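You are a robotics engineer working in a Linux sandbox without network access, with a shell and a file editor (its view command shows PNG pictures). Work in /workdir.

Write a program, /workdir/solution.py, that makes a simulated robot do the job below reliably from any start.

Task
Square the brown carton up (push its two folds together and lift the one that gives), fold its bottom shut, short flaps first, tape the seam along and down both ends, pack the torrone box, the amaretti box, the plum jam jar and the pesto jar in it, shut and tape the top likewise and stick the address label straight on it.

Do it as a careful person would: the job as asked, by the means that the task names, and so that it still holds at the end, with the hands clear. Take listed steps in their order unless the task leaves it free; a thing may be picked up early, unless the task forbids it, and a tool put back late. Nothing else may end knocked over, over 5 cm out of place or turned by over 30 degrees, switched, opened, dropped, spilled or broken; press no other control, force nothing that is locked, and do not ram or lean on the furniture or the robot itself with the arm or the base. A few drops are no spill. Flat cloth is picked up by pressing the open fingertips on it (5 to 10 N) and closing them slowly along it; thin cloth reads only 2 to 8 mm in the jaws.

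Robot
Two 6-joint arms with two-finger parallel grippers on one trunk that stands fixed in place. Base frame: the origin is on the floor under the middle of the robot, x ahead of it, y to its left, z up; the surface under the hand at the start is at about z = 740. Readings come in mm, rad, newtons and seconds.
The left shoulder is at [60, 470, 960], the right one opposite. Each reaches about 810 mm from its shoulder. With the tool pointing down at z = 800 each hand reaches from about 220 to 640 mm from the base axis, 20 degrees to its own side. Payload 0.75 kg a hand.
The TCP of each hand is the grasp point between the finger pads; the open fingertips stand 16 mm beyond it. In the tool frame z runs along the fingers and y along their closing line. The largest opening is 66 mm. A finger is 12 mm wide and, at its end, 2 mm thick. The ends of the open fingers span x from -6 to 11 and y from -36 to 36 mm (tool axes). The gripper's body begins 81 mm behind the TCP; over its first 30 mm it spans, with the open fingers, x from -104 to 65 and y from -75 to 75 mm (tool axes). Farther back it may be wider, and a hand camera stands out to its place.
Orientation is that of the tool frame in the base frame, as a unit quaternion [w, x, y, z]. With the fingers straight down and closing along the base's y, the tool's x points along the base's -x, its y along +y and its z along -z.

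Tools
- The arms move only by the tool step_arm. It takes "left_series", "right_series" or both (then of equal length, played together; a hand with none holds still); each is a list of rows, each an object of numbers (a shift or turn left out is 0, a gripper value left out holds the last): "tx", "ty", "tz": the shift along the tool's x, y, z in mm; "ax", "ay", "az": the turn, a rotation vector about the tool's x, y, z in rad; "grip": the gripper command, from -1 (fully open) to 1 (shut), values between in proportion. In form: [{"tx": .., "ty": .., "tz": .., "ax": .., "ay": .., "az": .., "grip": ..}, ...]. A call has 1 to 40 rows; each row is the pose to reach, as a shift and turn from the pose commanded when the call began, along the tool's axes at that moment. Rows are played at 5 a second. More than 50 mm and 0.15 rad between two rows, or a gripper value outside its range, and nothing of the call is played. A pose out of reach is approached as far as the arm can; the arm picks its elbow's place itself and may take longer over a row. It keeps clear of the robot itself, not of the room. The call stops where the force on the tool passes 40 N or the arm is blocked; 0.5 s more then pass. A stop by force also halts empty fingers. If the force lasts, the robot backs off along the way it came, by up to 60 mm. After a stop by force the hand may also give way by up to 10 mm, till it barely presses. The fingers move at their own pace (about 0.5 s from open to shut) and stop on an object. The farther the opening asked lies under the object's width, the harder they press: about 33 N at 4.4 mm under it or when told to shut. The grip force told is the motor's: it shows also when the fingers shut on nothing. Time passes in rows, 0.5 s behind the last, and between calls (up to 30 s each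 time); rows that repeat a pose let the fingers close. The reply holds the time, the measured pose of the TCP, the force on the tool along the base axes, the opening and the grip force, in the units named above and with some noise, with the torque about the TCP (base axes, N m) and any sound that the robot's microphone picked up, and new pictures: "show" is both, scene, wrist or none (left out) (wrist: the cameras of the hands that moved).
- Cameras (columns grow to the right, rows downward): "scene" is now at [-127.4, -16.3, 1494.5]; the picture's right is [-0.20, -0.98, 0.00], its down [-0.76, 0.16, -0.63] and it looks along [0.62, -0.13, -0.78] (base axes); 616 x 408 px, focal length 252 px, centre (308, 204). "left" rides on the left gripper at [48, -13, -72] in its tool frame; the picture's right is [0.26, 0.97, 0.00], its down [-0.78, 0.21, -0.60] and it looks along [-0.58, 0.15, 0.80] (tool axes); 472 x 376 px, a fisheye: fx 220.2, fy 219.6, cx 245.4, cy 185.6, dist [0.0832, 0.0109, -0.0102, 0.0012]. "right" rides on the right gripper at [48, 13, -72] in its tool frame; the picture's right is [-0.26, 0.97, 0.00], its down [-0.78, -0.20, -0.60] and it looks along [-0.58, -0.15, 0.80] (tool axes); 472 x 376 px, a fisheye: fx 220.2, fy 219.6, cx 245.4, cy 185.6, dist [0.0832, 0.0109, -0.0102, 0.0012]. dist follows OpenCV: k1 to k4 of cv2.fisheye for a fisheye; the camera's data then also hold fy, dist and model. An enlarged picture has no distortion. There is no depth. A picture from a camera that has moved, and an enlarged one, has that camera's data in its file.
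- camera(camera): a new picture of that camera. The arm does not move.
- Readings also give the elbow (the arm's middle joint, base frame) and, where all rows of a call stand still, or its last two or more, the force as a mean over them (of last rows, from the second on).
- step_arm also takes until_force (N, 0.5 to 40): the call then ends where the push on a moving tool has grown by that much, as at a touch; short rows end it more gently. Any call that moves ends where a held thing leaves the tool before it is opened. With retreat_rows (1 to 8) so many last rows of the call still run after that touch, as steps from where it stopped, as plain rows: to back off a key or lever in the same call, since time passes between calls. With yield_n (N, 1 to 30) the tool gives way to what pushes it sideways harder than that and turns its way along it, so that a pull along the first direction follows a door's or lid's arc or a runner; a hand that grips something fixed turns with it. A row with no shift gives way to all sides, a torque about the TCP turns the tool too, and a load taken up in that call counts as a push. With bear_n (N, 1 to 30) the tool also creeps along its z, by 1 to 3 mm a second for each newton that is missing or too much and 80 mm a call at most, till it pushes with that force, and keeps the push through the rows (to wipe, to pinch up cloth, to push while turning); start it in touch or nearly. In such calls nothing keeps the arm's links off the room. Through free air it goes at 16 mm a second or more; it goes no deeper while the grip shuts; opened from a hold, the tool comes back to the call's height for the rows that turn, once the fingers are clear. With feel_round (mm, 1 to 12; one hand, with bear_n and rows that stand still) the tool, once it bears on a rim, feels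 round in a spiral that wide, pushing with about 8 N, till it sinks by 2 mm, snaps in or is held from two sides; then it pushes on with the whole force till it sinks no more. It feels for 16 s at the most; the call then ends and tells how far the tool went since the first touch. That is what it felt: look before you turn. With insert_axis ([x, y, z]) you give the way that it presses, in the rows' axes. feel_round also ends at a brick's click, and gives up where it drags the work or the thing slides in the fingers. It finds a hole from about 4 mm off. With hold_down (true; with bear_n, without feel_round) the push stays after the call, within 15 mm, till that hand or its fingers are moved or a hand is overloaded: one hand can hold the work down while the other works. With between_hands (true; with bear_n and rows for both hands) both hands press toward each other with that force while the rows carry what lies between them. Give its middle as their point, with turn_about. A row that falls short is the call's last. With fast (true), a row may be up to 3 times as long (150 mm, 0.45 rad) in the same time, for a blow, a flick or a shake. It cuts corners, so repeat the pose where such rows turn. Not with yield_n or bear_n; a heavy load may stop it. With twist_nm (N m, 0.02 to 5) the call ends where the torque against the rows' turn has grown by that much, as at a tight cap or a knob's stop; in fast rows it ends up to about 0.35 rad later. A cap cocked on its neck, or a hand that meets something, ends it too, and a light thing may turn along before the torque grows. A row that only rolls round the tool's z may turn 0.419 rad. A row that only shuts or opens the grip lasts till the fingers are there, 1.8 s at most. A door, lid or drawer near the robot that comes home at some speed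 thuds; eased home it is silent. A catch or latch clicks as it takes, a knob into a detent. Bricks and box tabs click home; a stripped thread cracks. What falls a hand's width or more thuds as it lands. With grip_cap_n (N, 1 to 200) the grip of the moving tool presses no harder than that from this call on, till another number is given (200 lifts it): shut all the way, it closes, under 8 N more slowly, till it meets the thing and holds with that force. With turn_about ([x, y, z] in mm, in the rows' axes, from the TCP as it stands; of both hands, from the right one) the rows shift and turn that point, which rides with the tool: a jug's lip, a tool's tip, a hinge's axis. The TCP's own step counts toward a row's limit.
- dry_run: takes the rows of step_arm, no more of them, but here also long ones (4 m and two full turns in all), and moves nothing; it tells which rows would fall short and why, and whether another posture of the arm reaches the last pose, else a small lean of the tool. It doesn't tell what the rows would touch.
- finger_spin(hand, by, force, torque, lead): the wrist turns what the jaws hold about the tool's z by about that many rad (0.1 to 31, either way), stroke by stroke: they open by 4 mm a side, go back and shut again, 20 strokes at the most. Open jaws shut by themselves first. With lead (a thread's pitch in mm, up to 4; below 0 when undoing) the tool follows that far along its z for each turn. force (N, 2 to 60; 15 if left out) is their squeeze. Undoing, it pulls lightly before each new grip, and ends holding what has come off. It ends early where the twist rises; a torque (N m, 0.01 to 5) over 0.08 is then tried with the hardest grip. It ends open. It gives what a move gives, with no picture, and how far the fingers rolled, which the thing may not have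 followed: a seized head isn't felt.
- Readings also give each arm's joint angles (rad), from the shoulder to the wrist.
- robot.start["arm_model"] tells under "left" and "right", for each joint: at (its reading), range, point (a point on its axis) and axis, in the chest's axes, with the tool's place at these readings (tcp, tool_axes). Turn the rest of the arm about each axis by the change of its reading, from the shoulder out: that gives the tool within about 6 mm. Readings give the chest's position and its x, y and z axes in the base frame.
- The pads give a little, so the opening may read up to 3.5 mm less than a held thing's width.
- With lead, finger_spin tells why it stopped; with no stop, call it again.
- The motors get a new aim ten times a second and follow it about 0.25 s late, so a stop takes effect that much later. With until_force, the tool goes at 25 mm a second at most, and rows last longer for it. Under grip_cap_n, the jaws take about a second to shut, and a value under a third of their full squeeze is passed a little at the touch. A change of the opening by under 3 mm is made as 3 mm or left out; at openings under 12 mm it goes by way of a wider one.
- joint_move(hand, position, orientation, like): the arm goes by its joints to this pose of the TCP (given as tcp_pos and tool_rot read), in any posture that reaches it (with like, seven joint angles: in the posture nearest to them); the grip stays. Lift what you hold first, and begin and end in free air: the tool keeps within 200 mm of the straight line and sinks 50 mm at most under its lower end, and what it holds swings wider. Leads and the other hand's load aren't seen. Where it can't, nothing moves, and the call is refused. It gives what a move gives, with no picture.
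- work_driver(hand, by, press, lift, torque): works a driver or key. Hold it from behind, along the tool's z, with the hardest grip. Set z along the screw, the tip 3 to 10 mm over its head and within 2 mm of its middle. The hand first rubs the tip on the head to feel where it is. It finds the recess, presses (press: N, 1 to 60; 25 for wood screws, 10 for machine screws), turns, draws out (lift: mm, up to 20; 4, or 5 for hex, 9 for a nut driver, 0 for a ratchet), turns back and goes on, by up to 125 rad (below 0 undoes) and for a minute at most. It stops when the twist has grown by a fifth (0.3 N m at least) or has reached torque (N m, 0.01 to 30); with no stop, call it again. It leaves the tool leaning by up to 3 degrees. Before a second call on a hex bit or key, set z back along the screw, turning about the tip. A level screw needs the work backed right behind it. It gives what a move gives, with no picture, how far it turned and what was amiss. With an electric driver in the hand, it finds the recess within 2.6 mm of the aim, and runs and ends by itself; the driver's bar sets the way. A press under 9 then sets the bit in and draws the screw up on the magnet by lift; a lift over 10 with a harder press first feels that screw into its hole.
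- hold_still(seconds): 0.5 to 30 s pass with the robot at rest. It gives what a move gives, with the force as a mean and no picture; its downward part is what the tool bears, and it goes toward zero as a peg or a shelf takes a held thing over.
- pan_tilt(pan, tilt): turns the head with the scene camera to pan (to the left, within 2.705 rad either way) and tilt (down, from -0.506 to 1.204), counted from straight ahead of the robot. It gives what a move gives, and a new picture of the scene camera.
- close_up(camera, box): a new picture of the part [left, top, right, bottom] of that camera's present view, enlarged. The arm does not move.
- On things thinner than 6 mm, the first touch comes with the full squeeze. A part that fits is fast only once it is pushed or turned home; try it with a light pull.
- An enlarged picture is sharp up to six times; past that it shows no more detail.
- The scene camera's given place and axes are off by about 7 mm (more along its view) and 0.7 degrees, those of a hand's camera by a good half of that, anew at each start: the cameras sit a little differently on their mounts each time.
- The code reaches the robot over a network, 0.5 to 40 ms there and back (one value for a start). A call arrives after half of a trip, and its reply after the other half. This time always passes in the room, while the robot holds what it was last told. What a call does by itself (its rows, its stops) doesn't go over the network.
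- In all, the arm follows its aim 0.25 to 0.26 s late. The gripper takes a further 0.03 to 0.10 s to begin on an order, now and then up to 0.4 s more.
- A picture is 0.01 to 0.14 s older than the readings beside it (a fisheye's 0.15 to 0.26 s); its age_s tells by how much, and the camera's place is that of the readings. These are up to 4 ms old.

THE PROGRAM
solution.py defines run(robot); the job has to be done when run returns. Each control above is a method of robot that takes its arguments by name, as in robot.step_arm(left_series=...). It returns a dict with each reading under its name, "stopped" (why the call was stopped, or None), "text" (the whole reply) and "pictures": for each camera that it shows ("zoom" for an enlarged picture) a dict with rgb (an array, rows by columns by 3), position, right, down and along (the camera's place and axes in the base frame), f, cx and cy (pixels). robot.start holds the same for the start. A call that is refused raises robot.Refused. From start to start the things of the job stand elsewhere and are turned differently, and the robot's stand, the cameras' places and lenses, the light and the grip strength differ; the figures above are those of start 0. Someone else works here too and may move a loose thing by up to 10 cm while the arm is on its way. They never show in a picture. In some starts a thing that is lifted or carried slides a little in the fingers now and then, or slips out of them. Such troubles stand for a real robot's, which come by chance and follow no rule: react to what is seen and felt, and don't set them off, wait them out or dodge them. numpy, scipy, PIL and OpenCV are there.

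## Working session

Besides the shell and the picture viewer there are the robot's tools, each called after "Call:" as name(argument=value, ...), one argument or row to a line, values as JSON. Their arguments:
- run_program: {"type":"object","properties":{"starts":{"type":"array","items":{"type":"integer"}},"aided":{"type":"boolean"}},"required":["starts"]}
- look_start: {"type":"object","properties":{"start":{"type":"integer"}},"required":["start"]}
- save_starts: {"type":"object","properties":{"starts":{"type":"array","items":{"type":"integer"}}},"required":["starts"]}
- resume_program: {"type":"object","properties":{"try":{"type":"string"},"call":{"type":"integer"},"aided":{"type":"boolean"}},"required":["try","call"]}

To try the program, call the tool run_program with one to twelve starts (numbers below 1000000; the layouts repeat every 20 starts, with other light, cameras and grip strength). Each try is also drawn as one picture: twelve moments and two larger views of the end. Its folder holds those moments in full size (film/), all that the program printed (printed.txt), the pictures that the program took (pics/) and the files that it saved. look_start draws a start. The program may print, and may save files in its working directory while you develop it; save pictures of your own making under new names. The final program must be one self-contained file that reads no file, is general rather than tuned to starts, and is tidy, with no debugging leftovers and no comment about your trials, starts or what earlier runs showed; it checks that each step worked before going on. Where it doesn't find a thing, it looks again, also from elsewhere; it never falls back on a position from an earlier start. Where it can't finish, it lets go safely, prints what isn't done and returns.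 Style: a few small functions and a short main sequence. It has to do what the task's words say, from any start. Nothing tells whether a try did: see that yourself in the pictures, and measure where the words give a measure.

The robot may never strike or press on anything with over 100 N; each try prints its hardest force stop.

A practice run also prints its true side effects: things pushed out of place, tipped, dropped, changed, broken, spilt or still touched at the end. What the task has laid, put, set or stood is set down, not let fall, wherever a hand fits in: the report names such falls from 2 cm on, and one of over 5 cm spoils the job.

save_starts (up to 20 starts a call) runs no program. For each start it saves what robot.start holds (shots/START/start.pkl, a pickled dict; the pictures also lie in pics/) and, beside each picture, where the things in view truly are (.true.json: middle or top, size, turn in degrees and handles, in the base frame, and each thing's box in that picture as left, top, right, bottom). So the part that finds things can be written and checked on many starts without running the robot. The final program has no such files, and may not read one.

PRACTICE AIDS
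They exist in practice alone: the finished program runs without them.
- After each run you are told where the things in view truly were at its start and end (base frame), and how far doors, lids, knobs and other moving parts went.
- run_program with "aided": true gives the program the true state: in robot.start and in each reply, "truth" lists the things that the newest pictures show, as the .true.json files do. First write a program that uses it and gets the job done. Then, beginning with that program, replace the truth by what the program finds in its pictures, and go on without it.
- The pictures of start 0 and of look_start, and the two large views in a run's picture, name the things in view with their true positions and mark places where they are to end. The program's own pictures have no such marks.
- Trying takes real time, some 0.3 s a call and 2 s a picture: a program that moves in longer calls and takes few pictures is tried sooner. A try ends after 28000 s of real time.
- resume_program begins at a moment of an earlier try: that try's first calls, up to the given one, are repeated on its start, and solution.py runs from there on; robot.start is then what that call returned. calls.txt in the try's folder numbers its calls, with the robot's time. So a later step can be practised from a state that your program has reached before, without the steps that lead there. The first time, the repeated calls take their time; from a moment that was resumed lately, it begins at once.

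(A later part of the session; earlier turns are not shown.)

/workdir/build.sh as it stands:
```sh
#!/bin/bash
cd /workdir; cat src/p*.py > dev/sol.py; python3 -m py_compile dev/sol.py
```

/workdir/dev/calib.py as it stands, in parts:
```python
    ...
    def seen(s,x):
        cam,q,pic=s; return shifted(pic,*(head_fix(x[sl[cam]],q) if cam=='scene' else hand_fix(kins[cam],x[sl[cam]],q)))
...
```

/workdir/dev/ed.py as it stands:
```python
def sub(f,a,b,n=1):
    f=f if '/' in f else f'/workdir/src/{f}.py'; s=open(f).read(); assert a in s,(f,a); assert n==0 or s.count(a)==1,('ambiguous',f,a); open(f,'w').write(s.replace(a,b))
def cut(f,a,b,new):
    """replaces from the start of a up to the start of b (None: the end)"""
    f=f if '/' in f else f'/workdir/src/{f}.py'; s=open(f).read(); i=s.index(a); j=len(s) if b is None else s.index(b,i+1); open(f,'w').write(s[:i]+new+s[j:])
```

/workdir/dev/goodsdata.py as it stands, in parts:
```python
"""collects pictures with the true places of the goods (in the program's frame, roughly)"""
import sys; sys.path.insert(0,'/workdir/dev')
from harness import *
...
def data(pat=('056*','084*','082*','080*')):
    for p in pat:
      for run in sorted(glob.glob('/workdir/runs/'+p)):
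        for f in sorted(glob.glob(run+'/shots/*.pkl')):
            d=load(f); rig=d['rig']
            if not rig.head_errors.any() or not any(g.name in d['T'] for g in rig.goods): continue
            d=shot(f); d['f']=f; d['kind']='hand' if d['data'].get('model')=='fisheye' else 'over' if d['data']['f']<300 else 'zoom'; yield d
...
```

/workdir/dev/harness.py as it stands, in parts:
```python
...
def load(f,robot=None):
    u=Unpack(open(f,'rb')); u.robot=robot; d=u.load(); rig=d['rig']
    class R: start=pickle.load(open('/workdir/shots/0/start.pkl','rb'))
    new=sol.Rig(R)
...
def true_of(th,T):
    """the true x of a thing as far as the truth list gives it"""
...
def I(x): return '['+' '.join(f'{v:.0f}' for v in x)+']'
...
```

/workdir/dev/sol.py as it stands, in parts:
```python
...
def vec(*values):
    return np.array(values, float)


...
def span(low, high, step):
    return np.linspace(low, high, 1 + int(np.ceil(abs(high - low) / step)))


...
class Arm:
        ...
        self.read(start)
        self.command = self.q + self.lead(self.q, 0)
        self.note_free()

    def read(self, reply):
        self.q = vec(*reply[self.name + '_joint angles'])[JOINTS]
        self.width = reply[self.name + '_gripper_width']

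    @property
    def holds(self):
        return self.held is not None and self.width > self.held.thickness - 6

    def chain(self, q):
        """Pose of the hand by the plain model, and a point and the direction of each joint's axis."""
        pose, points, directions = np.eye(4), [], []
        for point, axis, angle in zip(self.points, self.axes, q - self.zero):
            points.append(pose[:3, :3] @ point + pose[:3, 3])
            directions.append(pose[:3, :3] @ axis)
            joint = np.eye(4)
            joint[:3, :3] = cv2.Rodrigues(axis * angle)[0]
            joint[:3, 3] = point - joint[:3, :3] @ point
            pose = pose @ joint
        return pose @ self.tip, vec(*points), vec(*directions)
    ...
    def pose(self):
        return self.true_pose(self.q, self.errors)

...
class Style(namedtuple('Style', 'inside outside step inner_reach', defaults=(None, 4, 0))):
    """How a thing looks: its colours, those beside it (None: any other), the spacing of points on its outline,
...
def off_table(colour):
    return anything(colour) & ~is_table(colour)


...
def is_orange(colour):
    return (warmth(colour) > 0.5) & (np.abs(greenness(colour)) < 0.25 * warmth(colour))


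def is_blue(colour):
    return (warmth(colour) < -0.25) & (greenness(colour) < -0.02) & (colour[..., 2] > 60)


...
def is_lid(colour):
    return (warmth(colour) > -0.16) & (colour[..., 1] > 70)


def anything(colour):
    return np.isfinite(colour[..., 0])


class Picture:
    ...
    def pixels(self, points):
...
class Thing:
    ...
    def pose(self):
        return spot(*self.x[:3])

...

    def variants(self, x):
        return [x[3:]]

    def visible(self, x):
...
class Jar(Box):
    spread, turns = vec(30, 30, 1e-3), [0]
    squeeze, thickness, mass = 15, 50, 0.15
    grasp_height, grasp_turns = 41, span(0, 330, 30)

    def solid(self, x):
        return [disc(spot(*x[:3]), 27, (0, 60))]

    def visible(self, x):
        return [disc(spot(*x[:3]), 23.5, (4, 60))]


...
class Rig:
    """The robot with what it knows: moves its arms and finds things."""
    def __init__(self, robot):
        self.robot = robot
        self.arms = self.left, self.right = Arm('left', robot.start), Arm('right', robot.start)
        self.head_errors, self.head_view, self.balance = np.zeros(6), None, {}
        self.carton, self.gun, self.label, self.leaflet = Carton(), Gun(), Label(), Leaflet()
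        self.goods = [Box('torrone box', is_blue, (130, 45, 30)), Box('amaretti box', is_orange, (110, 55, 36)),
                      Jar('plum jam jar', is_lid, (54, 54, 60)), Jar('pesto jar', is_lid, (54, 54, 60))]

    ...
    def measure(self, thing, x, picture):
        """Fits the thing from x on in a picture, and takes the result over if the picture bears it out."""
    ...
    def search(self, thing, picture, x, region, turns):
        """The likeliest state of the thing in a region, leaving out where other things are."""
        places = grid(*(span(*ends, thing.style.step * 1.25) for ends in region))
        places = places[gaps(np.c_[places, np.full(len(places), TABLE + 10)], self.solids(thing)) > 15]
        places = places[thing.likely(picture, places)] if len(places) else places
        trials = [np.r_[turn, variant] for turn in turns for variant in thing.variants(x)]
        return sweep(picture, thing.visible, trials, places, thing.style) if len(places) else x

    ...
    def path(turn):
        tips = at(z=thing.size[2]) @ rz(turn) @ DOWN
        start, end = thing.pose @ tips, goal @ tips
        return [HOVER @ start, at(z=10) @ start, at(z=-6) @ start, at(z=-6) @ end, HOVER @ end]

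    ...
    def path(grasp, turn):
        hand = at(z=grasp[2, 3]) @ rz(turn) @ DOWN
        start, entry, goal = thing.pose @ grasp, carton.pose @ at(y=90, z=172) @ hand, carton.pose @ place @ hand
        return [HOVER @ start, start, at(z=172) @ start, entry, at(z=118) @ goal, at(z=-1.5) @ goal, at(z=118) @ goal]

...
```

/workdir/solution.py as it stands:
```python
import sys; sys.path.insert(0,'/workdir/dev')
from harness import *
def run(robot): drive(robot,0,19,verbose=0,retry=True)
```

```bash
cd /workdir; cat > /tmp/e2.py <<'EOF'
import sys; sys.path.insert(0,'/workdir/dev')
from ed import *
sub('p3',"def anything(colour):","""def is_metal(colour):
    return is_lid(colour) & ~is_orange(colour)


def is_jar(colour):
    return off_table(colour) & ~is_orange(colour) & ~is_blue(colour)


def anything(colour):""")
sub('p4',"""    def variants(self, x):
        return [x[3:]]
""","""    @property
    def rough_style(self):
        return self.style

    def variants(self, x):
        return [x[3:]]
""")
sub('p4',"""    @property
    def thickness(self):""","""    @property
    def rough_style(self):
        return Style(self.colour)

    @property
    def thickness(self):""")
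sub('p4',"""    spread, turns = vec(30, 30, 1e-3), [0]
""","""    spread, turns, rough_style = vec(30, 30, 1e-3), [0], Style(is_jar)
""")
sub('p5',"is_lid, (54, 54, 60))","is_metal, (54, 54, 60))",0)
sub('p5',"trials, places, thing.style) if","trials, places, thing.rough_style) if")
EOF
python3 /tmp/e2.py; ./build.sh; cat > dev/goodstest.py <<'EOF'
from goodsdata import *
R={}; rng=np.random.default_rng(0); bad=[]; seen=set()
for d in data():
    rig=d['rig']; pic=d['pic']; run=d['f'].split('/')[3]; new=Rig(type('R',(),{'start':pickle.load(open('/workdir/shots/0/start.pkl','rb'))}))
    for g,n in zip(rig.goods,new.goods): g.colour=n.colour
    if d['kind']=='over' and rig.label.x is not None and run not in seen and rig.carton.stance=='flat' and all(g.name in d['T'] for g in rig.goods):
        seen.add(run); keep=[g.x for g in rig.goods]
        for g in rig.goods: g.x=None
        for g in rig.goods:
            g.x=rig.search(g,pic,np.zeros(3),g.region,g.turns)
            e=min(norm(g.x[:2]-d['T'][h.name]['centre'][:2]) for h in rig.goods if h is g or isinstance(g,Jar) and isinstance(h,Jar))
            if e>20: print('SEARCH',run,g.name,I(g.x),I(d['T'][g.name]['centre']))
        for g,x in zip(rig.goods,keep): g.x=x
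    if d['kind']=='over': continue
    for g in rig.goods:
        t=d['T'].get(g.name)
        if not t or g.x is None or abs(t['centre'][2]-740-g.size[2]/2)>2: continue
        tx=true_of(g,d['T']); p=np.r_[tx[:2],770]
        if norm(tx[:2]-g.x[:2])>20: continue
        if d['kind']=='zoom' and norm(pic.pixels(p)-(308,204))>40: continue
        if d['kind']=='hand' and norm(rig.left.pose[:2,3]-tx[:2])>25: continue
        x0=g.x.copy(); x=x0+rng.uniform(-1,1,3)*(20,20,0 if isinstance(g,Jar) else 8); turns=[0] if len(g.turns)==1 else x[2]+span(-12,12,4)
        s=rig.search(g,pic,x,x[:2,None]+(-30,30),turns); ok=rig.measure(g,s,pic); e=g.x-tx if ok else None; g.x=x0
        R.setdefault(run,[]).append((g.name[:4],d['kind'],d['f'][-8:-4],e,s-tx))
A={}
for run,v in R.items():
    m=np.median([e for *_,e,_ in v if e is not None],0)*(1,1,0)
    for name,kind,n,e,s in v:
        A.setdefault((name,kind),[]).append(99*np.ones(3) if e is None else np.abs(e-m))
        if e is None or np.abs(e-m).max()>7.5: print(run[:3]+run[9:],n,name,kind,'MISS' if e is None else I(e-m),I(s-m),end='; ')
print()
for k,v in sorted(A.items()): print(k,len(v),np.median(v,0),np.percentile(v,90,0))
EOF
cd dev; time python3 goodstest.py
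```

```text
SEARCH 084_start8 amaretti box [255 515 -90] [393 40 758]
0842 0559 pest zoom MISS [-38 -19 -0]; 0844 0137 torr hand [1 -13 -0] [2 -0 -4]; 0844 0147 torr hand [-10 81 9] [-1 -2 2]; 0844 0150 torr hand [0 13 0] [3 3 1]; 0844 0165 torr hand [1 -13 -0] [-1 -4 0]; 0844 0175 torr hand [1 -14 -0] [3 -3 1]; 0848 0209 torr zoom [8 2 -1] [9 -0 -1]; 08219 0579 pest hand [-8 -1 -0] [-6 -1 -0]; 
('amar', 'hand') 22 [0.8 0.4 0.3] [1.5 1.9 0.6]
('amar', 'zoom') 10 [0.8 1.6 0.2] [3.4 2.3 0.7]
('pest', 'hand') 20 [2.9 0.7 0. ] [4.1 1.9 0. ]
('pest', 'zoom') 9 [1.3 2.6 0. ] [23.9 22.9 19.8]
('plum', 'hand') 18 [3.2 1.5 0. ] [4.2 3.4 0. ]
('plum', 'zoom') 7 [0.8 2.8 0. ] [4.  3.3 0. ]
('torr', 'hand') 28 [0.8 1.  0.3] [ 3.  13.3  0.6]
('torr', 'zoom') 18 [0.5 1.3 0.4] [5.8 2.7 1. ]
real	0m12.818s
user	0m12.618s
sys	0m0.408s
```

```bash
cd /workdir && wc -l src/p*.py && cat go.sh build.sh && cat src/p2.py
```

```text
  144 src/p1.py
  179 src/p2.py
  227 src/p3.py
  199 src/p4.py
  234 src/p5.py
   99 src/p6.py
  280 src/p7.py
  190 src/p8.py
  292 src/p9.py
 1844 total
#!/bin/bash
# go.sh 'args of drive' : builds and sets the dev wrapper
cd /workdir; ./build.sh; printf "import sys; sys.path.insert(0,'/workdir/dev')\nfrom harness import *\ndef run(robot): drive(robot,$1)\n" > solution.py
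#!/bin/bash
cd /workdir; cat src/p*.py > dev/sol.py; python3 -m py_compile dev/sol.py
# ---------------------------------------------------------------------------------------------------------- arms

JOINTS = [0, 1, 3, 4, 5, 6]
TIP = at(3, 0, 16)
DOWN = ry(180)
SIDEWAYS = rz(90) @ DOWN
SAG = vec(0, -1.88, -2, -13, -10, 0) / 1000
FRICTION = vec(4.3, 4.2, 2, 3, 3, 7.3) / 1000
LOAD_FRICTION = vec(0, 0.85, 1.3, 0, 0, 0) / 1000
TABLE_TOP = block(at(), (150, 900), (-1100, 700), (600, TABLE))
TRUNK = block(at(), (-300, 172), (-800, 800), (600, 838))
Plan = namedtuple('Plan', 'tcps aim command heading')


@cache
def hand_points(width):
    """Points on the outside of the hand at this opening, from the fingertips."""
    fingers = [(x, side * (width / 2 + y), -back) for back in span(0, 86, 9) for side in (-1, 1)
               for x in (-5 - min(0.35 * back, 25), 5 + min(0.004 * back ** 2, 20))
               for y in (0.096 * back, 2 + min(0.42 * back, 25))]
    rail = grid((-21, 15), span(-76, 76, 19), (-116, -88))
    cameras = np.r_[grid((37, 57), (-23, 23), (-106, -86)), grid((-115, -89, -63), (-22, 0, 22), (-159, -135, -111))]
    return np.r_[fingers, rail, cameras, grid((-33, 27), (-28, 28), span(-236, -116, 24))]


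def rows_from(origin, poses):
    moves = (difference(at(), inv(origin) @ pose) for pose in poses)
    return [dict(zip(('tx', 'ty', 'tz', 'ax', 'ay', 'az'), np.r_[shift, np.radians(turn)].tolist()))
            for shift, turn in moves]


class Arm:
    """Kinematics of one arm, with its calibration and with the give of its soft joints."""

    def __init__(self, name, start):
        model, chest = start['arm_model'][name], vec(*start['chest position'])
        self.name, self.side = name, 1 if name == 'left' else -1
        self.zero, self.range = vec(*model['at'])[JOINTS], vec(*model['range'])[JOINTS]
        self.points, self.axes = vec(*model['point'])[JOINTS] + chest, unit(vec(*model['axis'])[JOINTS])
        self.tip = axes(*model['tool_axes'], chest + model['tcp']) @ TIP
        self.errors = np.zeros(17)
        self.held, self.grasp, self.load, self.mass = None, None, np.zeros((0, 3)), 0.0
        self.read(start)
        self.command = self.q + self.lead(self.q, 0)
        self.note_free()

    def read(self, reply):
        self.q = vec(*reply[self.name + '_joint angles'])[JOINTS]
        self.width = reply[self.name + '_gripper_width']

    @property
    def holds(self):
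        return self.held is not None and self.width > self.held.thickness - 6

    def chain(self, q):
        """Pose of the hand by the plain model, and a point and the direction of each joint's axis."""
        pose, points, directions = np.eye(4), [], []
        for point, axis, angle in zip(self.points, self.axes, q - self.zero):
            points.append(pose[:3, :3] @ point + pose[:3, 3])
            directions.append(pose[:3, :3] @ axis)
            joint = np.eye(4)
            joint[:3, :3] = cv2.Rodrigues(axis * angle)[0]
            joint[:3, 3] = point - joint[:3, :3] @ point
            pose = pose @ joint
        return pose @ self.tip, vec(*points), vec(*directions)

    def mount(self, errors):
        return at(*self.points[0] + errors[6:9]) @ turned(*errors[9:11]) @ at(*-self.points[0])

    def true_pose(self, q, errors):
        """errors: six joint offsets, shift and tilt of the arm's mount, shift and turn of its camera."""
        return self.mount(errors) @ self.chain(q + np.radians(errors[:6]))[0]

    def camera_fix(self, q, errors):
        """What takes the told place of the hand's camera to its true place."""
        lens = at(45, 0, -88)
        return self.true_pose(q, errors) @ lens @ at(*errors[11:14]) @ turned(*errors[14:]) @ inv(
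            self.chain(q)[0] @ lens)

    @property
    def pose(self):
        return self.true_pose(self.q, self.errors)

    def joints_for(self, pose, q):
        """Joint angles near q that give this pose, whatever their limits; None where it is out of reach."""
        goal, offsets = inv(self.mount(self.errors)) @ pose, np.radians(self.errors[:6])
        q = q + offsets
        for _ in range(40):
            now, points, directions = self.chain(q)
            shift, turn = difference(now, goal)
            miss = np.r_[shift, 200 * np.radians(turn)]
            if norm(miss) < 0.05:
                break
            slopes = np.c_[np.cross(directions, now[:3, 3] - points), 200 * directions]
            step = np.linalg.solve(slopes @ slopes.T + 25 * np.eye(6), slopes @ miss)
            q = q + step * min(1, 0.4 / np.abs(step).max())
        return q - offsets if norm(miss) < 1.5 else None

    def slack(self, q):
        return np.minimum(q - self.range[:, 0], self.range[:, 1] - q).min(-1)

    def follow(self, poses, q):
        """Joint angles along the poses from q on; None where the arm cannot follow."""
        track = []
        for pose in poses:
            q = self.joints_for(pose, q)
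            if q is None or self.slack(q) < 0.02:
                return None
            track.append(q)
        return vec(*track)

    def postures(self, pose):
        """The joint angles that give this pose: with the wrist bent one way or the other."""
        x, y, z = apply(pose, (0, 0, -216)) - self.points[1]
        for roll, bend in product((0, 1.5, -1.5), (1.2, -1.2)) if norm((x, y, z)) < 610 else ():
            q = self.joints_for(pose, vec(np.arctan2(y, x) * self.axes[0, 2], 0.2, 1.7, roll, bend, 0))
            if q is not None and self.slack(q * (1, 1, 1, 0, 0, 0)) > 0.02:
                flipped = q * (1, 1, 1, 1, -1, 1) + (0, 0, 0, np.pi, 0, np.pi)
                return [q for q in wrapped(vec(q, flipped), 2 * np.pi) if self.slack(q) > 0.02]
        return []

    def track(self, path):
        """Joint angles along the path, in the posture that follows it most easily; None where none does."""
        def effort(track):
            strain = 30 * max(0, 0.25 - self.slack(track).min()) + 20 * max(0, 0.3 - np.abs(track[:, 4]).min())
            return strain + np.abs(track[0] - self.q).sum() / 2

        poses = subdivide([[path[0], *path]], 40, 12)[0]
        tracks = [self.follow(poses, q) for q in self.postures(path[0])]
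        return min((track for track in tracks if track is not None), key=effort, default=None)

    def lead(self, q, heading):
        """How far the command must lead the joints against gravity, and against friction when heading either way."""
        pose, points, directions = self.chain(q)
        torque = np.zeros(6)
        for centre, count, mass in ((points[2], 2, 1.2), (points[4], 4, 1.0), (apply(pose, (-18, 0, -126)), 6, 0.8),
                                    (apply(pose, self.load.sum(0) / max(len(self.load), 1)), 6, self.mass)):
            torque[:count] -= mass * 9.81e-3 * np.cross(directions[:count], centre - points[:count])[:, 2]
        return SAG * torque + heading * (FRICTION + LOAD_FRICTION * np.abs(torque))

    def plan(self, poses):
        """The commands for the TCP that lead the hand through the poses, from its present command on."""
        q = self.q if self.aim is None else self.joints_for(self.aim, self.q)
        track = None if q is None else self.follow(poses, q)
        check(track is not None, f'the {self.name} arm cannot follow its path')
        heading, commands = self.heading, [self.command]
        for before, after in pairwise([q, *track]):
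            heading = np.clip(heading + (after - before) / 0.002, -1, 1)
            commands.append(after + self.lead(after, heading))
        return Plan([self.tcp(command) for command in commands], poses[-1], commands[-1], heading)

    def tcp(self, q):
        return self.chain(q)[0] @ inv(TIP)

    def note_free(self):
        """The hand touches nothing, so its command lies within the joints' friction of where it is."""
        low, high = self.lead(self.q, -1), self.lead(self.q, 1)
        lead = np.clip(self.command - self.q, low, high)
        self.command, self.heading, self.aim = self.q + lead, (2 * lead - low - high) / (high - low), None

    def body(self, q):
        """Points on the arm, and the thickness round each."""
        joints = self.chain(q)[1]
        links = np.r_[np.linspace(joints[1], joints[2], 8)[4:], np.linspace(joints[2], joints[4], 8)]
        hand = apply(self.true_pose(q, self.errors), np.r_[hand_points(round(self.width)), self.load])
        return np.r_[links, hand], np.r_[np.full(len(links), 34), np.zeros(len(hand))]

    def parts(self):
        """The arm as it stands, in boxes."""
        _, joints, (_, across, *_) = self.chain(self.q)
        pose, w = self.pose, self.width / 2
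        links = [block(axes(across, np.cross(unit(b - a), across), unit(b - a), a), (-32, 32), (-32, 32),
                       (-25, norm(b - a) + 25)) for a, b in (joints[[1, 2]], joints[[2, 4]])]
        fingers = [block(pose, x, side * vec(w, w + y), z) for side in (-1, 1) for x, y, z in (
            ((-13, 8), 12, (-22, 0)), ((-22, 15), 22, (-48, -22)), ((-30, 25), 28, (-88, -48)))]
        return [*links, *fingers, block(pose, (-21, 15), (-76, 76), (-116, -88)),
                block(pose, (-115, 27), (-24, 24), (-160, -111)), block(pose, (-35, 30), (-35, 35), (-240, -116))]
```

```bash
cd /workdir && cat src/p5.py src/p6.py
```

```text
# ------------------------------------------------------------------------------------------------------ the robot

REST = vec(0, -0.1, 1.75, 0, 1.45, 0)
HEAD = -0.1, 0.9


class Rig:
    """The robot with what it knows: moves its arms and finds things."""

    def __init__(self, robot):
        self.robot = robot
        self.arms = self.left, self.right = Arm('left', robot.start), Arm('right', robot.start)
        self.head_errors, self.head_view, self.balance = np.zeros(6), None, {}
        self.carton, self.gun, self.label, self.leaflet = Carton(), Gun(), Label(), Leaflet()
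        self.goods = [Box('torrone box', is_blue, (130, 45, 30)), Box('amaretti box', is_orange, (110, 55, 36)),
                      Jar('plum jam jar', is_metal, (54, 54, 60)), Jar('pesto jar', is_metal, (54, 54, 60))]

    def call(self, control, **arguments):
        reply = getattr(self.robot, control)(**arguments)
        for arm in self.arms:
            arm.read(reply)
        return reply

    def wait(self, seconds):
        self.call('hold_still', seconds=seconds)

    def grip(self, arms, width, force=200):
        rows = [{'grip': 1 - width / 33}]
        self.call('step_arm', grip_cap_n=force, **{arm.name + '_series': rows for arm in arms})

    def play(self, paths, speed=180, turn=35, touch=False):
        """Moves the hands together in straight lines through their poses; with touch they may end up pressing."""
        steps = subdivide([[arm.pose if arm.aim is None else arm.aim, *path] for arm, path in paths.items()],
                          speed / 5, turn / 5)
        plans = [arm.plan(poses) for arm, poses in zip(paths, steps)]
        tcps = [plan.tcps[:1] + rows for plan, rows in zip(plans, subdivide([plan.tcps for plan in plans], 48, 8))]
        for first in range(0, len(tcps[0]) - 1, 40):
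            stopped = self.call('step_arm', **{arm.name + '_series': rows_from(poses[first], poses[first + 1:first + 41])
                                               for arm, poses in zip(paths, tcps)})['stopped']
            if stopped:
                self.recover(stopped, paths)
                done = (first + int(re.search(r'\d+', stopped)[0])) * len(steps[0]) // len(tcps[0])
                return self.play({arm: poses[done:] for arm, poses in zip(paths, steps)}, speed, turn, touch)
        for arm, plan in zip(paths, plans):
            arm.aim, arm.command, arm.heading = plan[1:]
            if not touch:
                arm.note_free()

    def recover(self, stopped, moving):
        """A stop resets both commands. Work can go on only if it took a mere touch for a hold that was lost."""
        pressing = {arm: [arm.aim] for arm in self.arms if arm not in moving and arm.aim is not None}
        for arm in self.arms:
            arm.command = arm.q + arm.lead(arm.q, 0)
            arm.note_free()
        check('held thing' in stopped and not any(arm.held for arm in self.arms if arm.name + ' hand' in stopped),
              f'a move was stopped ({stopped})')
        if pressing:
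            self.play(pressing, speed=40, touch=True)

    def reach(self, paths, slack=12, **pace):
        """As play, but goes on till the hands have really arrived."""
        for limit in (slack, min(slack, 8), min(slack, 5)):
            self.play(paths, **pace)
            misses = {arm: distance(arm.pose, path[-1]) for arm, path in paths.items()}
            check(max(misses.values()) < limit, 'a hand is held up')
            paths = {arm: path[-1:] for arm, path in paths.items() if misses[arm] > 1.2}
            if not paths:
                return

    def things(self):
        return [thing for thing in (self.carton, self.gun, self.label, self.leaflet, *self.goods)
                if thing.x is not None and thing not in (self.left.held, self.right.held)]

    def solids(self, *spared):
        return [part for thing in self.things() if thing not in spared for part in thing.solid(thing.x)]

    def obstacles(self, *spared):
        return [TABLE_TOP, TRUNK, *self.solids(*spared)]

    def other(self, arm):
        return self.right if arm is self.left else self.left

    def clearance(self, arm, track, parts):
        bodies = [arm.body(q) for q in track]
        points, thickness = (np.concatenate(values) for values in zip(*bodies))
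        return (gaps(points, parts) - thickness).min()

    def room(self, paths, *spared):
        """How near the arms come to things along these paths; -inf where they cannot follow them."""
        least, parts = np.inf, [TRUNK, *self.solids(*spared)]
        for arm, path in paths.items():
            track = arm.track(path)
            if track is None:
                return -np.inf
            least = min(least, self.clearance(arm, track, parts), self.clearance(arm, track, [TABLE_TOP]) + 20)
        return least

    def both(self, path_of):
        return {arm: path_of(arm.side) for arm in self.arms}

    def route(self, arm, goal):
        """A way through free air for the joints: straight, else by postures drawn back from its two ends."""
        parts, start = self.obstacles() + self.other(arm).parts(), arm.q
        needed = min(25, self.clearance(arm, [start, goal], parts) - 3)

        def free(a, b):
            track = np.linspace(a, b, 2 + int(norm(b - a) / 0.08))
            return arm.slack(track[1:]).min() > 0 and self.clearance(arm, track, parts) >= needed

        def exits(q):
            shifts = grid((0, -0.35, 0.35), (-0.15, -0.3, -0.55), (0, -0.45), [0], [0], [0])
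            return [q] + [via for via in (*q + shifts, np.r_[REST[:3], q[3:]]) if free(q, via)]

        def length(way):
            return sum(norm((b - a) * (1, 1, 1, 0.4, 0.4, 0.2)) for a, b in pairwise([start, *way, goal]))

        if free(start, goal):
            return [goal]
        for way in sorted(product(exits(start), exits(goal)), key=length):
            if free(*way):
                return [*way, goal]
        raise Trouble(f'the {arm.name} arm has no free way')

    def swing(self, arm, goal, limit=1.3):
        """Turns the joints evenly to the goal, in pieces so short that the robot takes no way of its own."""
        count = int(np.ceil(np.abs((goal - arm.q) * (1, 1, 1, 1, 1, 0.5)).max() / limit - 0.02))
        for q in np.linspace(arm.q, goal, count + 1)[1:]:
            command = q + arm.lead(q, np.sign(q - arm.q))
            tcp = arm.tcp(command)
            try:
                stopped = self.call('joint_move', hand=arm.name, position=tcp[:3, 3].tolist(),
                                    orientation=np.roll(Rotation.from_matrix(tcp[:3, :3]).as_quat(), 1).tolist(),
                                    like=np.insert(command, 2, 0).tolist())['stopped']
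            except self.robot.Refused as refusal:
                check(limit > 0.4, f'the robot refused a move ({refusal})')
                return self.swing(arm, goal, limit / 2)
            arm.command = command
            arm.note_free()
            check(not stopped, f'a move was stopped ({stopped})')

    def travel_to(self, arm, goal):
        for q in self.route(arm, goal):
            self.swing(arm, q)

    def travel(self, paths):
        """Takes each hand to its first pose, in a posture from which it can follow the others."""
        for arm, path in paths.items():
            track = arm.track(path)
            check(track is not None, f'the {arm.name} arm cannot reach its work')
            self.travel_to(arm, track[0])

    def rest(self, *arms):
        for arm in arms or self.arms:
            self.travel_to(arm, REST)

    def picture(self, camera, data, fix):
        """The first picture of each camera sets its white balance, by the table."""
        if camera not in self.balance:
            colours = Picture(data, fix).from_above(span(280, 600, 8), span(-600, 350, 8))
            table = np.median(colours[(warmth(colours) < -0.12) & (colours[..., 2] > 70)], 0)
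            self.balance[camera] = TABLE_COLOUR / table * table.mean() / TABLE_COLOUR.mean()
        return Picture(data, fix, self.balance[camera])

    def head_fix(self, errors):
        told = self.head_view.told
        return told @ at(*errors[:3]) @ turned(*errors[3:]) @ inv(told)

    def turn_head(self, pan, tilt):
        self.head_view = self.picture('scene', self.call('pan_tilt', pan=pan, tilt=tilt)['pictures']['scene'], at())

    def overview(self):
        return self.picture('scene', self.robot.camera(camera='scene')['pictures']['scene'],
                            self.head_fix(self.head_errors))

    def zoom(self, points, margin):
        """An enlarged picture from the head that takes in these points with a margin round them."""
        view = Picture(self.head_view.data, self.head_fix(self.head_errors))
        pixels, frame = view.pixels(points), vec(*view.data['rgb'].shape[1::-1])
        margin = margin * view.data['f'] / norm(points.mean(0) - view.eye)
        half = frame * np.clip(((np.ptp(pixels, axis=0) / 2 + margin) / frame).max(), 1 / 12, 0.5)
        middle = np.clip((pixels.min(0) + pixels.max(0)) / 2, half, frame - half)
        box = np.r_[middle - half, middle + half].round().astype(int).tolist()
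        return self.picture('scene', self.robot.close_up(camera='scene', box=box)['pictures']['zoom'],
                            self.head_fix(self.head_errors))

    def hand_view(self, arm):
        self.wait(0.5)
        data = self.robot.camera(camera=arm.name)['pictures'][arm.name]
        return self.picture(arm.name, data, arm.camera_fix(arm.q, arm.errors))

    def measure(self, thing, x, picture):
        """Fits the thing from x on in a picture, and takes the result over if the picture bears it out."""
        hidden_by = [TRUNK, *self.left.parts(), *self.right.parts(), *thing.screens(x)]
        try:
            x, share = fit(thing.visible, x, thing.spread, [picture], thing.style, hidden_by)
        except Trouble:
            return False
        if share >= thing.enough:
            thing.x = x
        return share >= thing.enough

    def search(self, thing, picture, x, region, turns):
        """The likeliest state of the thing in a region, leaving out where other things are."""
        places = grid(*(span(*ends, thing.style.step * 1.25) for ends in region))
        places = places[gaps(np.c_[places, np.full(len(places), TABLE + 10)], self.solids(thing)) > 15]
        places = places[thing.likely(picture, places)] if len(places) else places
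        trials = [np.r_[turn, variant] for turn in turns for variant in thing.variants(x)]
        return sweep(picture, thing.visible, trials, places, thing.rough_style) if len(places) else x

    def look_near(self, thing, x, arm=None):
        """Looks for the thing close to x, from the head or from a hand."""
        picture = self.hand_view(arm) if arm else self.zoom(corners(thing.visible(x)), 50)
        turns = [0] if len(thing.turns) == 1 else x[2] + span(-12, 12, 4)
        return self.measure(thing, self.search(thing, picture, x, x[:2, None] + (-30, 30), turns), picture)

    def look_round(self, thing):
        """Looks for the thing round where it last was, then wherever it may be."""
        picture, x = self.overview(), thing.first_guess() if thing.x is None else thing.x
        near = [] if thing.x is None else [(x[:2, None] + (-140, 140), x[2] + vec(*thing.turns))]
        return any(self.look_near(thing, self.search(thing, picture, x, region, turns))
                   for region, turns in [*near, (thing.region, thing.turns)])

    def find(self, thing):
        """Finds the thing; if need be with the head turned elsewhere. Returns how far it is from where it was."""
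        before = thing.x
        found = before is not None and self.look_near(thing, before) or self.look_round(thing)
        if not found:
            self.turn_head(np.arctan2(np.mean(thing.region[1]), 550), 1.0)
            found = self.look_round(thing)
            self.turn_head(*HEAD)
        check(found, f'the {thing.name} is not to be seen')
        return np.inf if before is None else norm(thing.x[:2] - before[:2]) + abs(thing.x[2] - before[2])


# ----------------------------------------------------------------------------------------------------- the survey

ARM_ERRORS = vec(1.2, 0.6, 0.6, 4, 2.5, 1.5, 5, 5, 4, 0.5, 0.5, 3, 3, 6, 0.3, 0.3, 0.3)
HEAD_ERRORS = vec(4, 4, 14, 0.5, 0.5, 0.5)


def viewpoints(rig, arm, target, count):
    """Postures, as unlike as possible, in which the hand's camera looks at the target."""
    options = []
    low, high = (-70, -70, -180, 0, -180, 270), (70, 70, 180, 55, 180, 470)
    for x, y, side, slant, roll, back in np.random.default_rng(0).uniform(low, high, (900, 6)):
        pose = at(*target + (x, y, 0)) @ rz(side) @ ry(slant) @ DOWN @ rz(roll) @ at(z=-back) @ ry(17) @ at(-45, 0, 88)
        if len(options) < 5 * count and pose[2, 3] > 900 and pose[0, 3] > 230:
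            options += [q for q in arm.postures(pose) if q[4] > 0.3 and abs(q[3]) < 1.8 and arm.slack(q) > 0.3
                        and rig.clearance(arm, [q], rig.obstacles()) > 50]
    chosen = [arm.q]
    for _ in range(count):
        chosen.append(max(options, key=lambda q: norm((q - chosen) * (3, 2, 2, 1.5, 1.5, 0.7), axis=1).min()))
    return sorted(chosen[1:], key=lambda q: q[5])


def gather_views(rig):
    """Pictures of the flat carton: both halves from the head, and many from each hand, with its arm and joints."""
    points = corners(rig.carton.solid(rig.carton.x))
    along = apply(inv(rig.carton.pose), points)[:, 1]
    views = [(None, None, rig.zoom(points[half], 40)) for half in (along > -125, along < -35)]
    for arm in rig.arms:
        for q in viewpoints(rig, arm, points.mean(0), 12):
            rig.travel_to(arm, q)
            views.append((arm, arm.q, rig.hand_view(arm)))
        rig.rest(arm)
    return views


def calibrate(rig, views):
    """Fits the errors of both arms and of all cameras, so that the views agree on where the carton lies."""
    carton = rig.carton

    def unpack(x):
        errors = {None: x[3:9], rig.left: x[9:26], rig.right: x[26:]}
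        fixes = [arm.camera_fix(q, errors[arm]) if arm else rig.head_fix(errors[None]) for arm, q, _ in views]
        return carton.solid(np.r_[x[:3], carton.x[3:]]), [fix @ view[2].told for fix, view in zip(fixes, views)]

    def misses(x):
        parts, poses = unpack(x)
        return 2 * np.concatenate([plane_misses(pose, parts, *planes) for pose, planes in zip(poses, found)])

    x = prior = np.r_[carton.x[:3], np.zeros(40)]
    for reach in (32, 20, 10, 5, 3):
        parts, poses = unpack(x)
        for (_, _, picture), pose in zip(views, poses):
            picture.pose = pose
        found = [edge_planes(view[2], parts, reach, carton.style._replace(inner_reach=0)) for view in views]
        x = robust_solve(misses, x, prior, np.r_[30, 30, 5, HEAD_ERRORS, ARM_ERRORS, ARM_ERRORS], reach / 2)
    carton.x[:3], rig.head_errors, rig.left.errors, rig.right.errors = np.split(x, (3, 9, 26))
    agreeing = [np.sum(np.abs(plane_misses(pose, parts, *planes)) < 2) > 40 for pose, planes in zip(poses, found)]
    check(np.mean(agreeing) > 0.9, 'the views of the flat carton do not agree')


def table_edges(rig):
    """x of the table's near edge, as far as the trunk lets it be seen, and y of its right and left edges."""
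    picture, xs, ys = rig.overview(), span(180, 330, 3), span(-1100, 700, 4)
    near = xs[np.argmax(is_table(picture.from_above(xs, span(-650, 340, 6))).mean(1) > 0.3)]
    seen = ys[is_table(picture.from_above(span(290, 620, 6), ys)).mean(0) > 0.3]
    return near if near > 238 else 195, seen[0], seen[-1]


def tell_jars_apart(rig):
    """The plum jam has a golden lid, the pesto a silver one; the rim shows it even where the top glares."""
    def rim_warmth(x):
        rim = apply(spot(*x), [apply(rz(turn), (22, 0, 54)) for turn in span(0, 350, 10)])
        return np.nanmean(warmth(rig.zoom(rim, 50).colours(rim[None])))

    plum, pesto = rig.goods[2:]
    pesto.x, plum.x = sorted((plum.x, pesto.x), key=rim_warmth)


def choose_places(rig):
    """Where to open, pack and tape the carton: on the table, near the robot and within reach of both arms."""
    x = np.clip(rig.edges[0] + 95, 325, 355)
    rig.opening_place = spot(x + 5, min(-170, rig.label.x[1] - 280))
    rig.packing_place = spot(x, 30 - 0.6 * (360 - x))
    rig.taping_place = spot(np.clip(rig.edges[0] + 120, 335, 380), -204, 34)


def survey(rig):
    rig.rest()
    rig.turn_head(*HEAD)
    rig.find(rig.carton)
    rig.find(rig.leaflet)
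    calibrate(rig, gather_views(rig))
    check(rig.find(rig.carton) < 5, 'the carton was moved while it was measured')
    for thing in (rig.leaflet, rig.gun, rig.label, *rig.goods):
        rig.find(thing)
    tell_jars_apart(rig)
    rig.edges, rig.gun_home = table_edges(rig), rig.gun.pose
    choose_places(rig)
```

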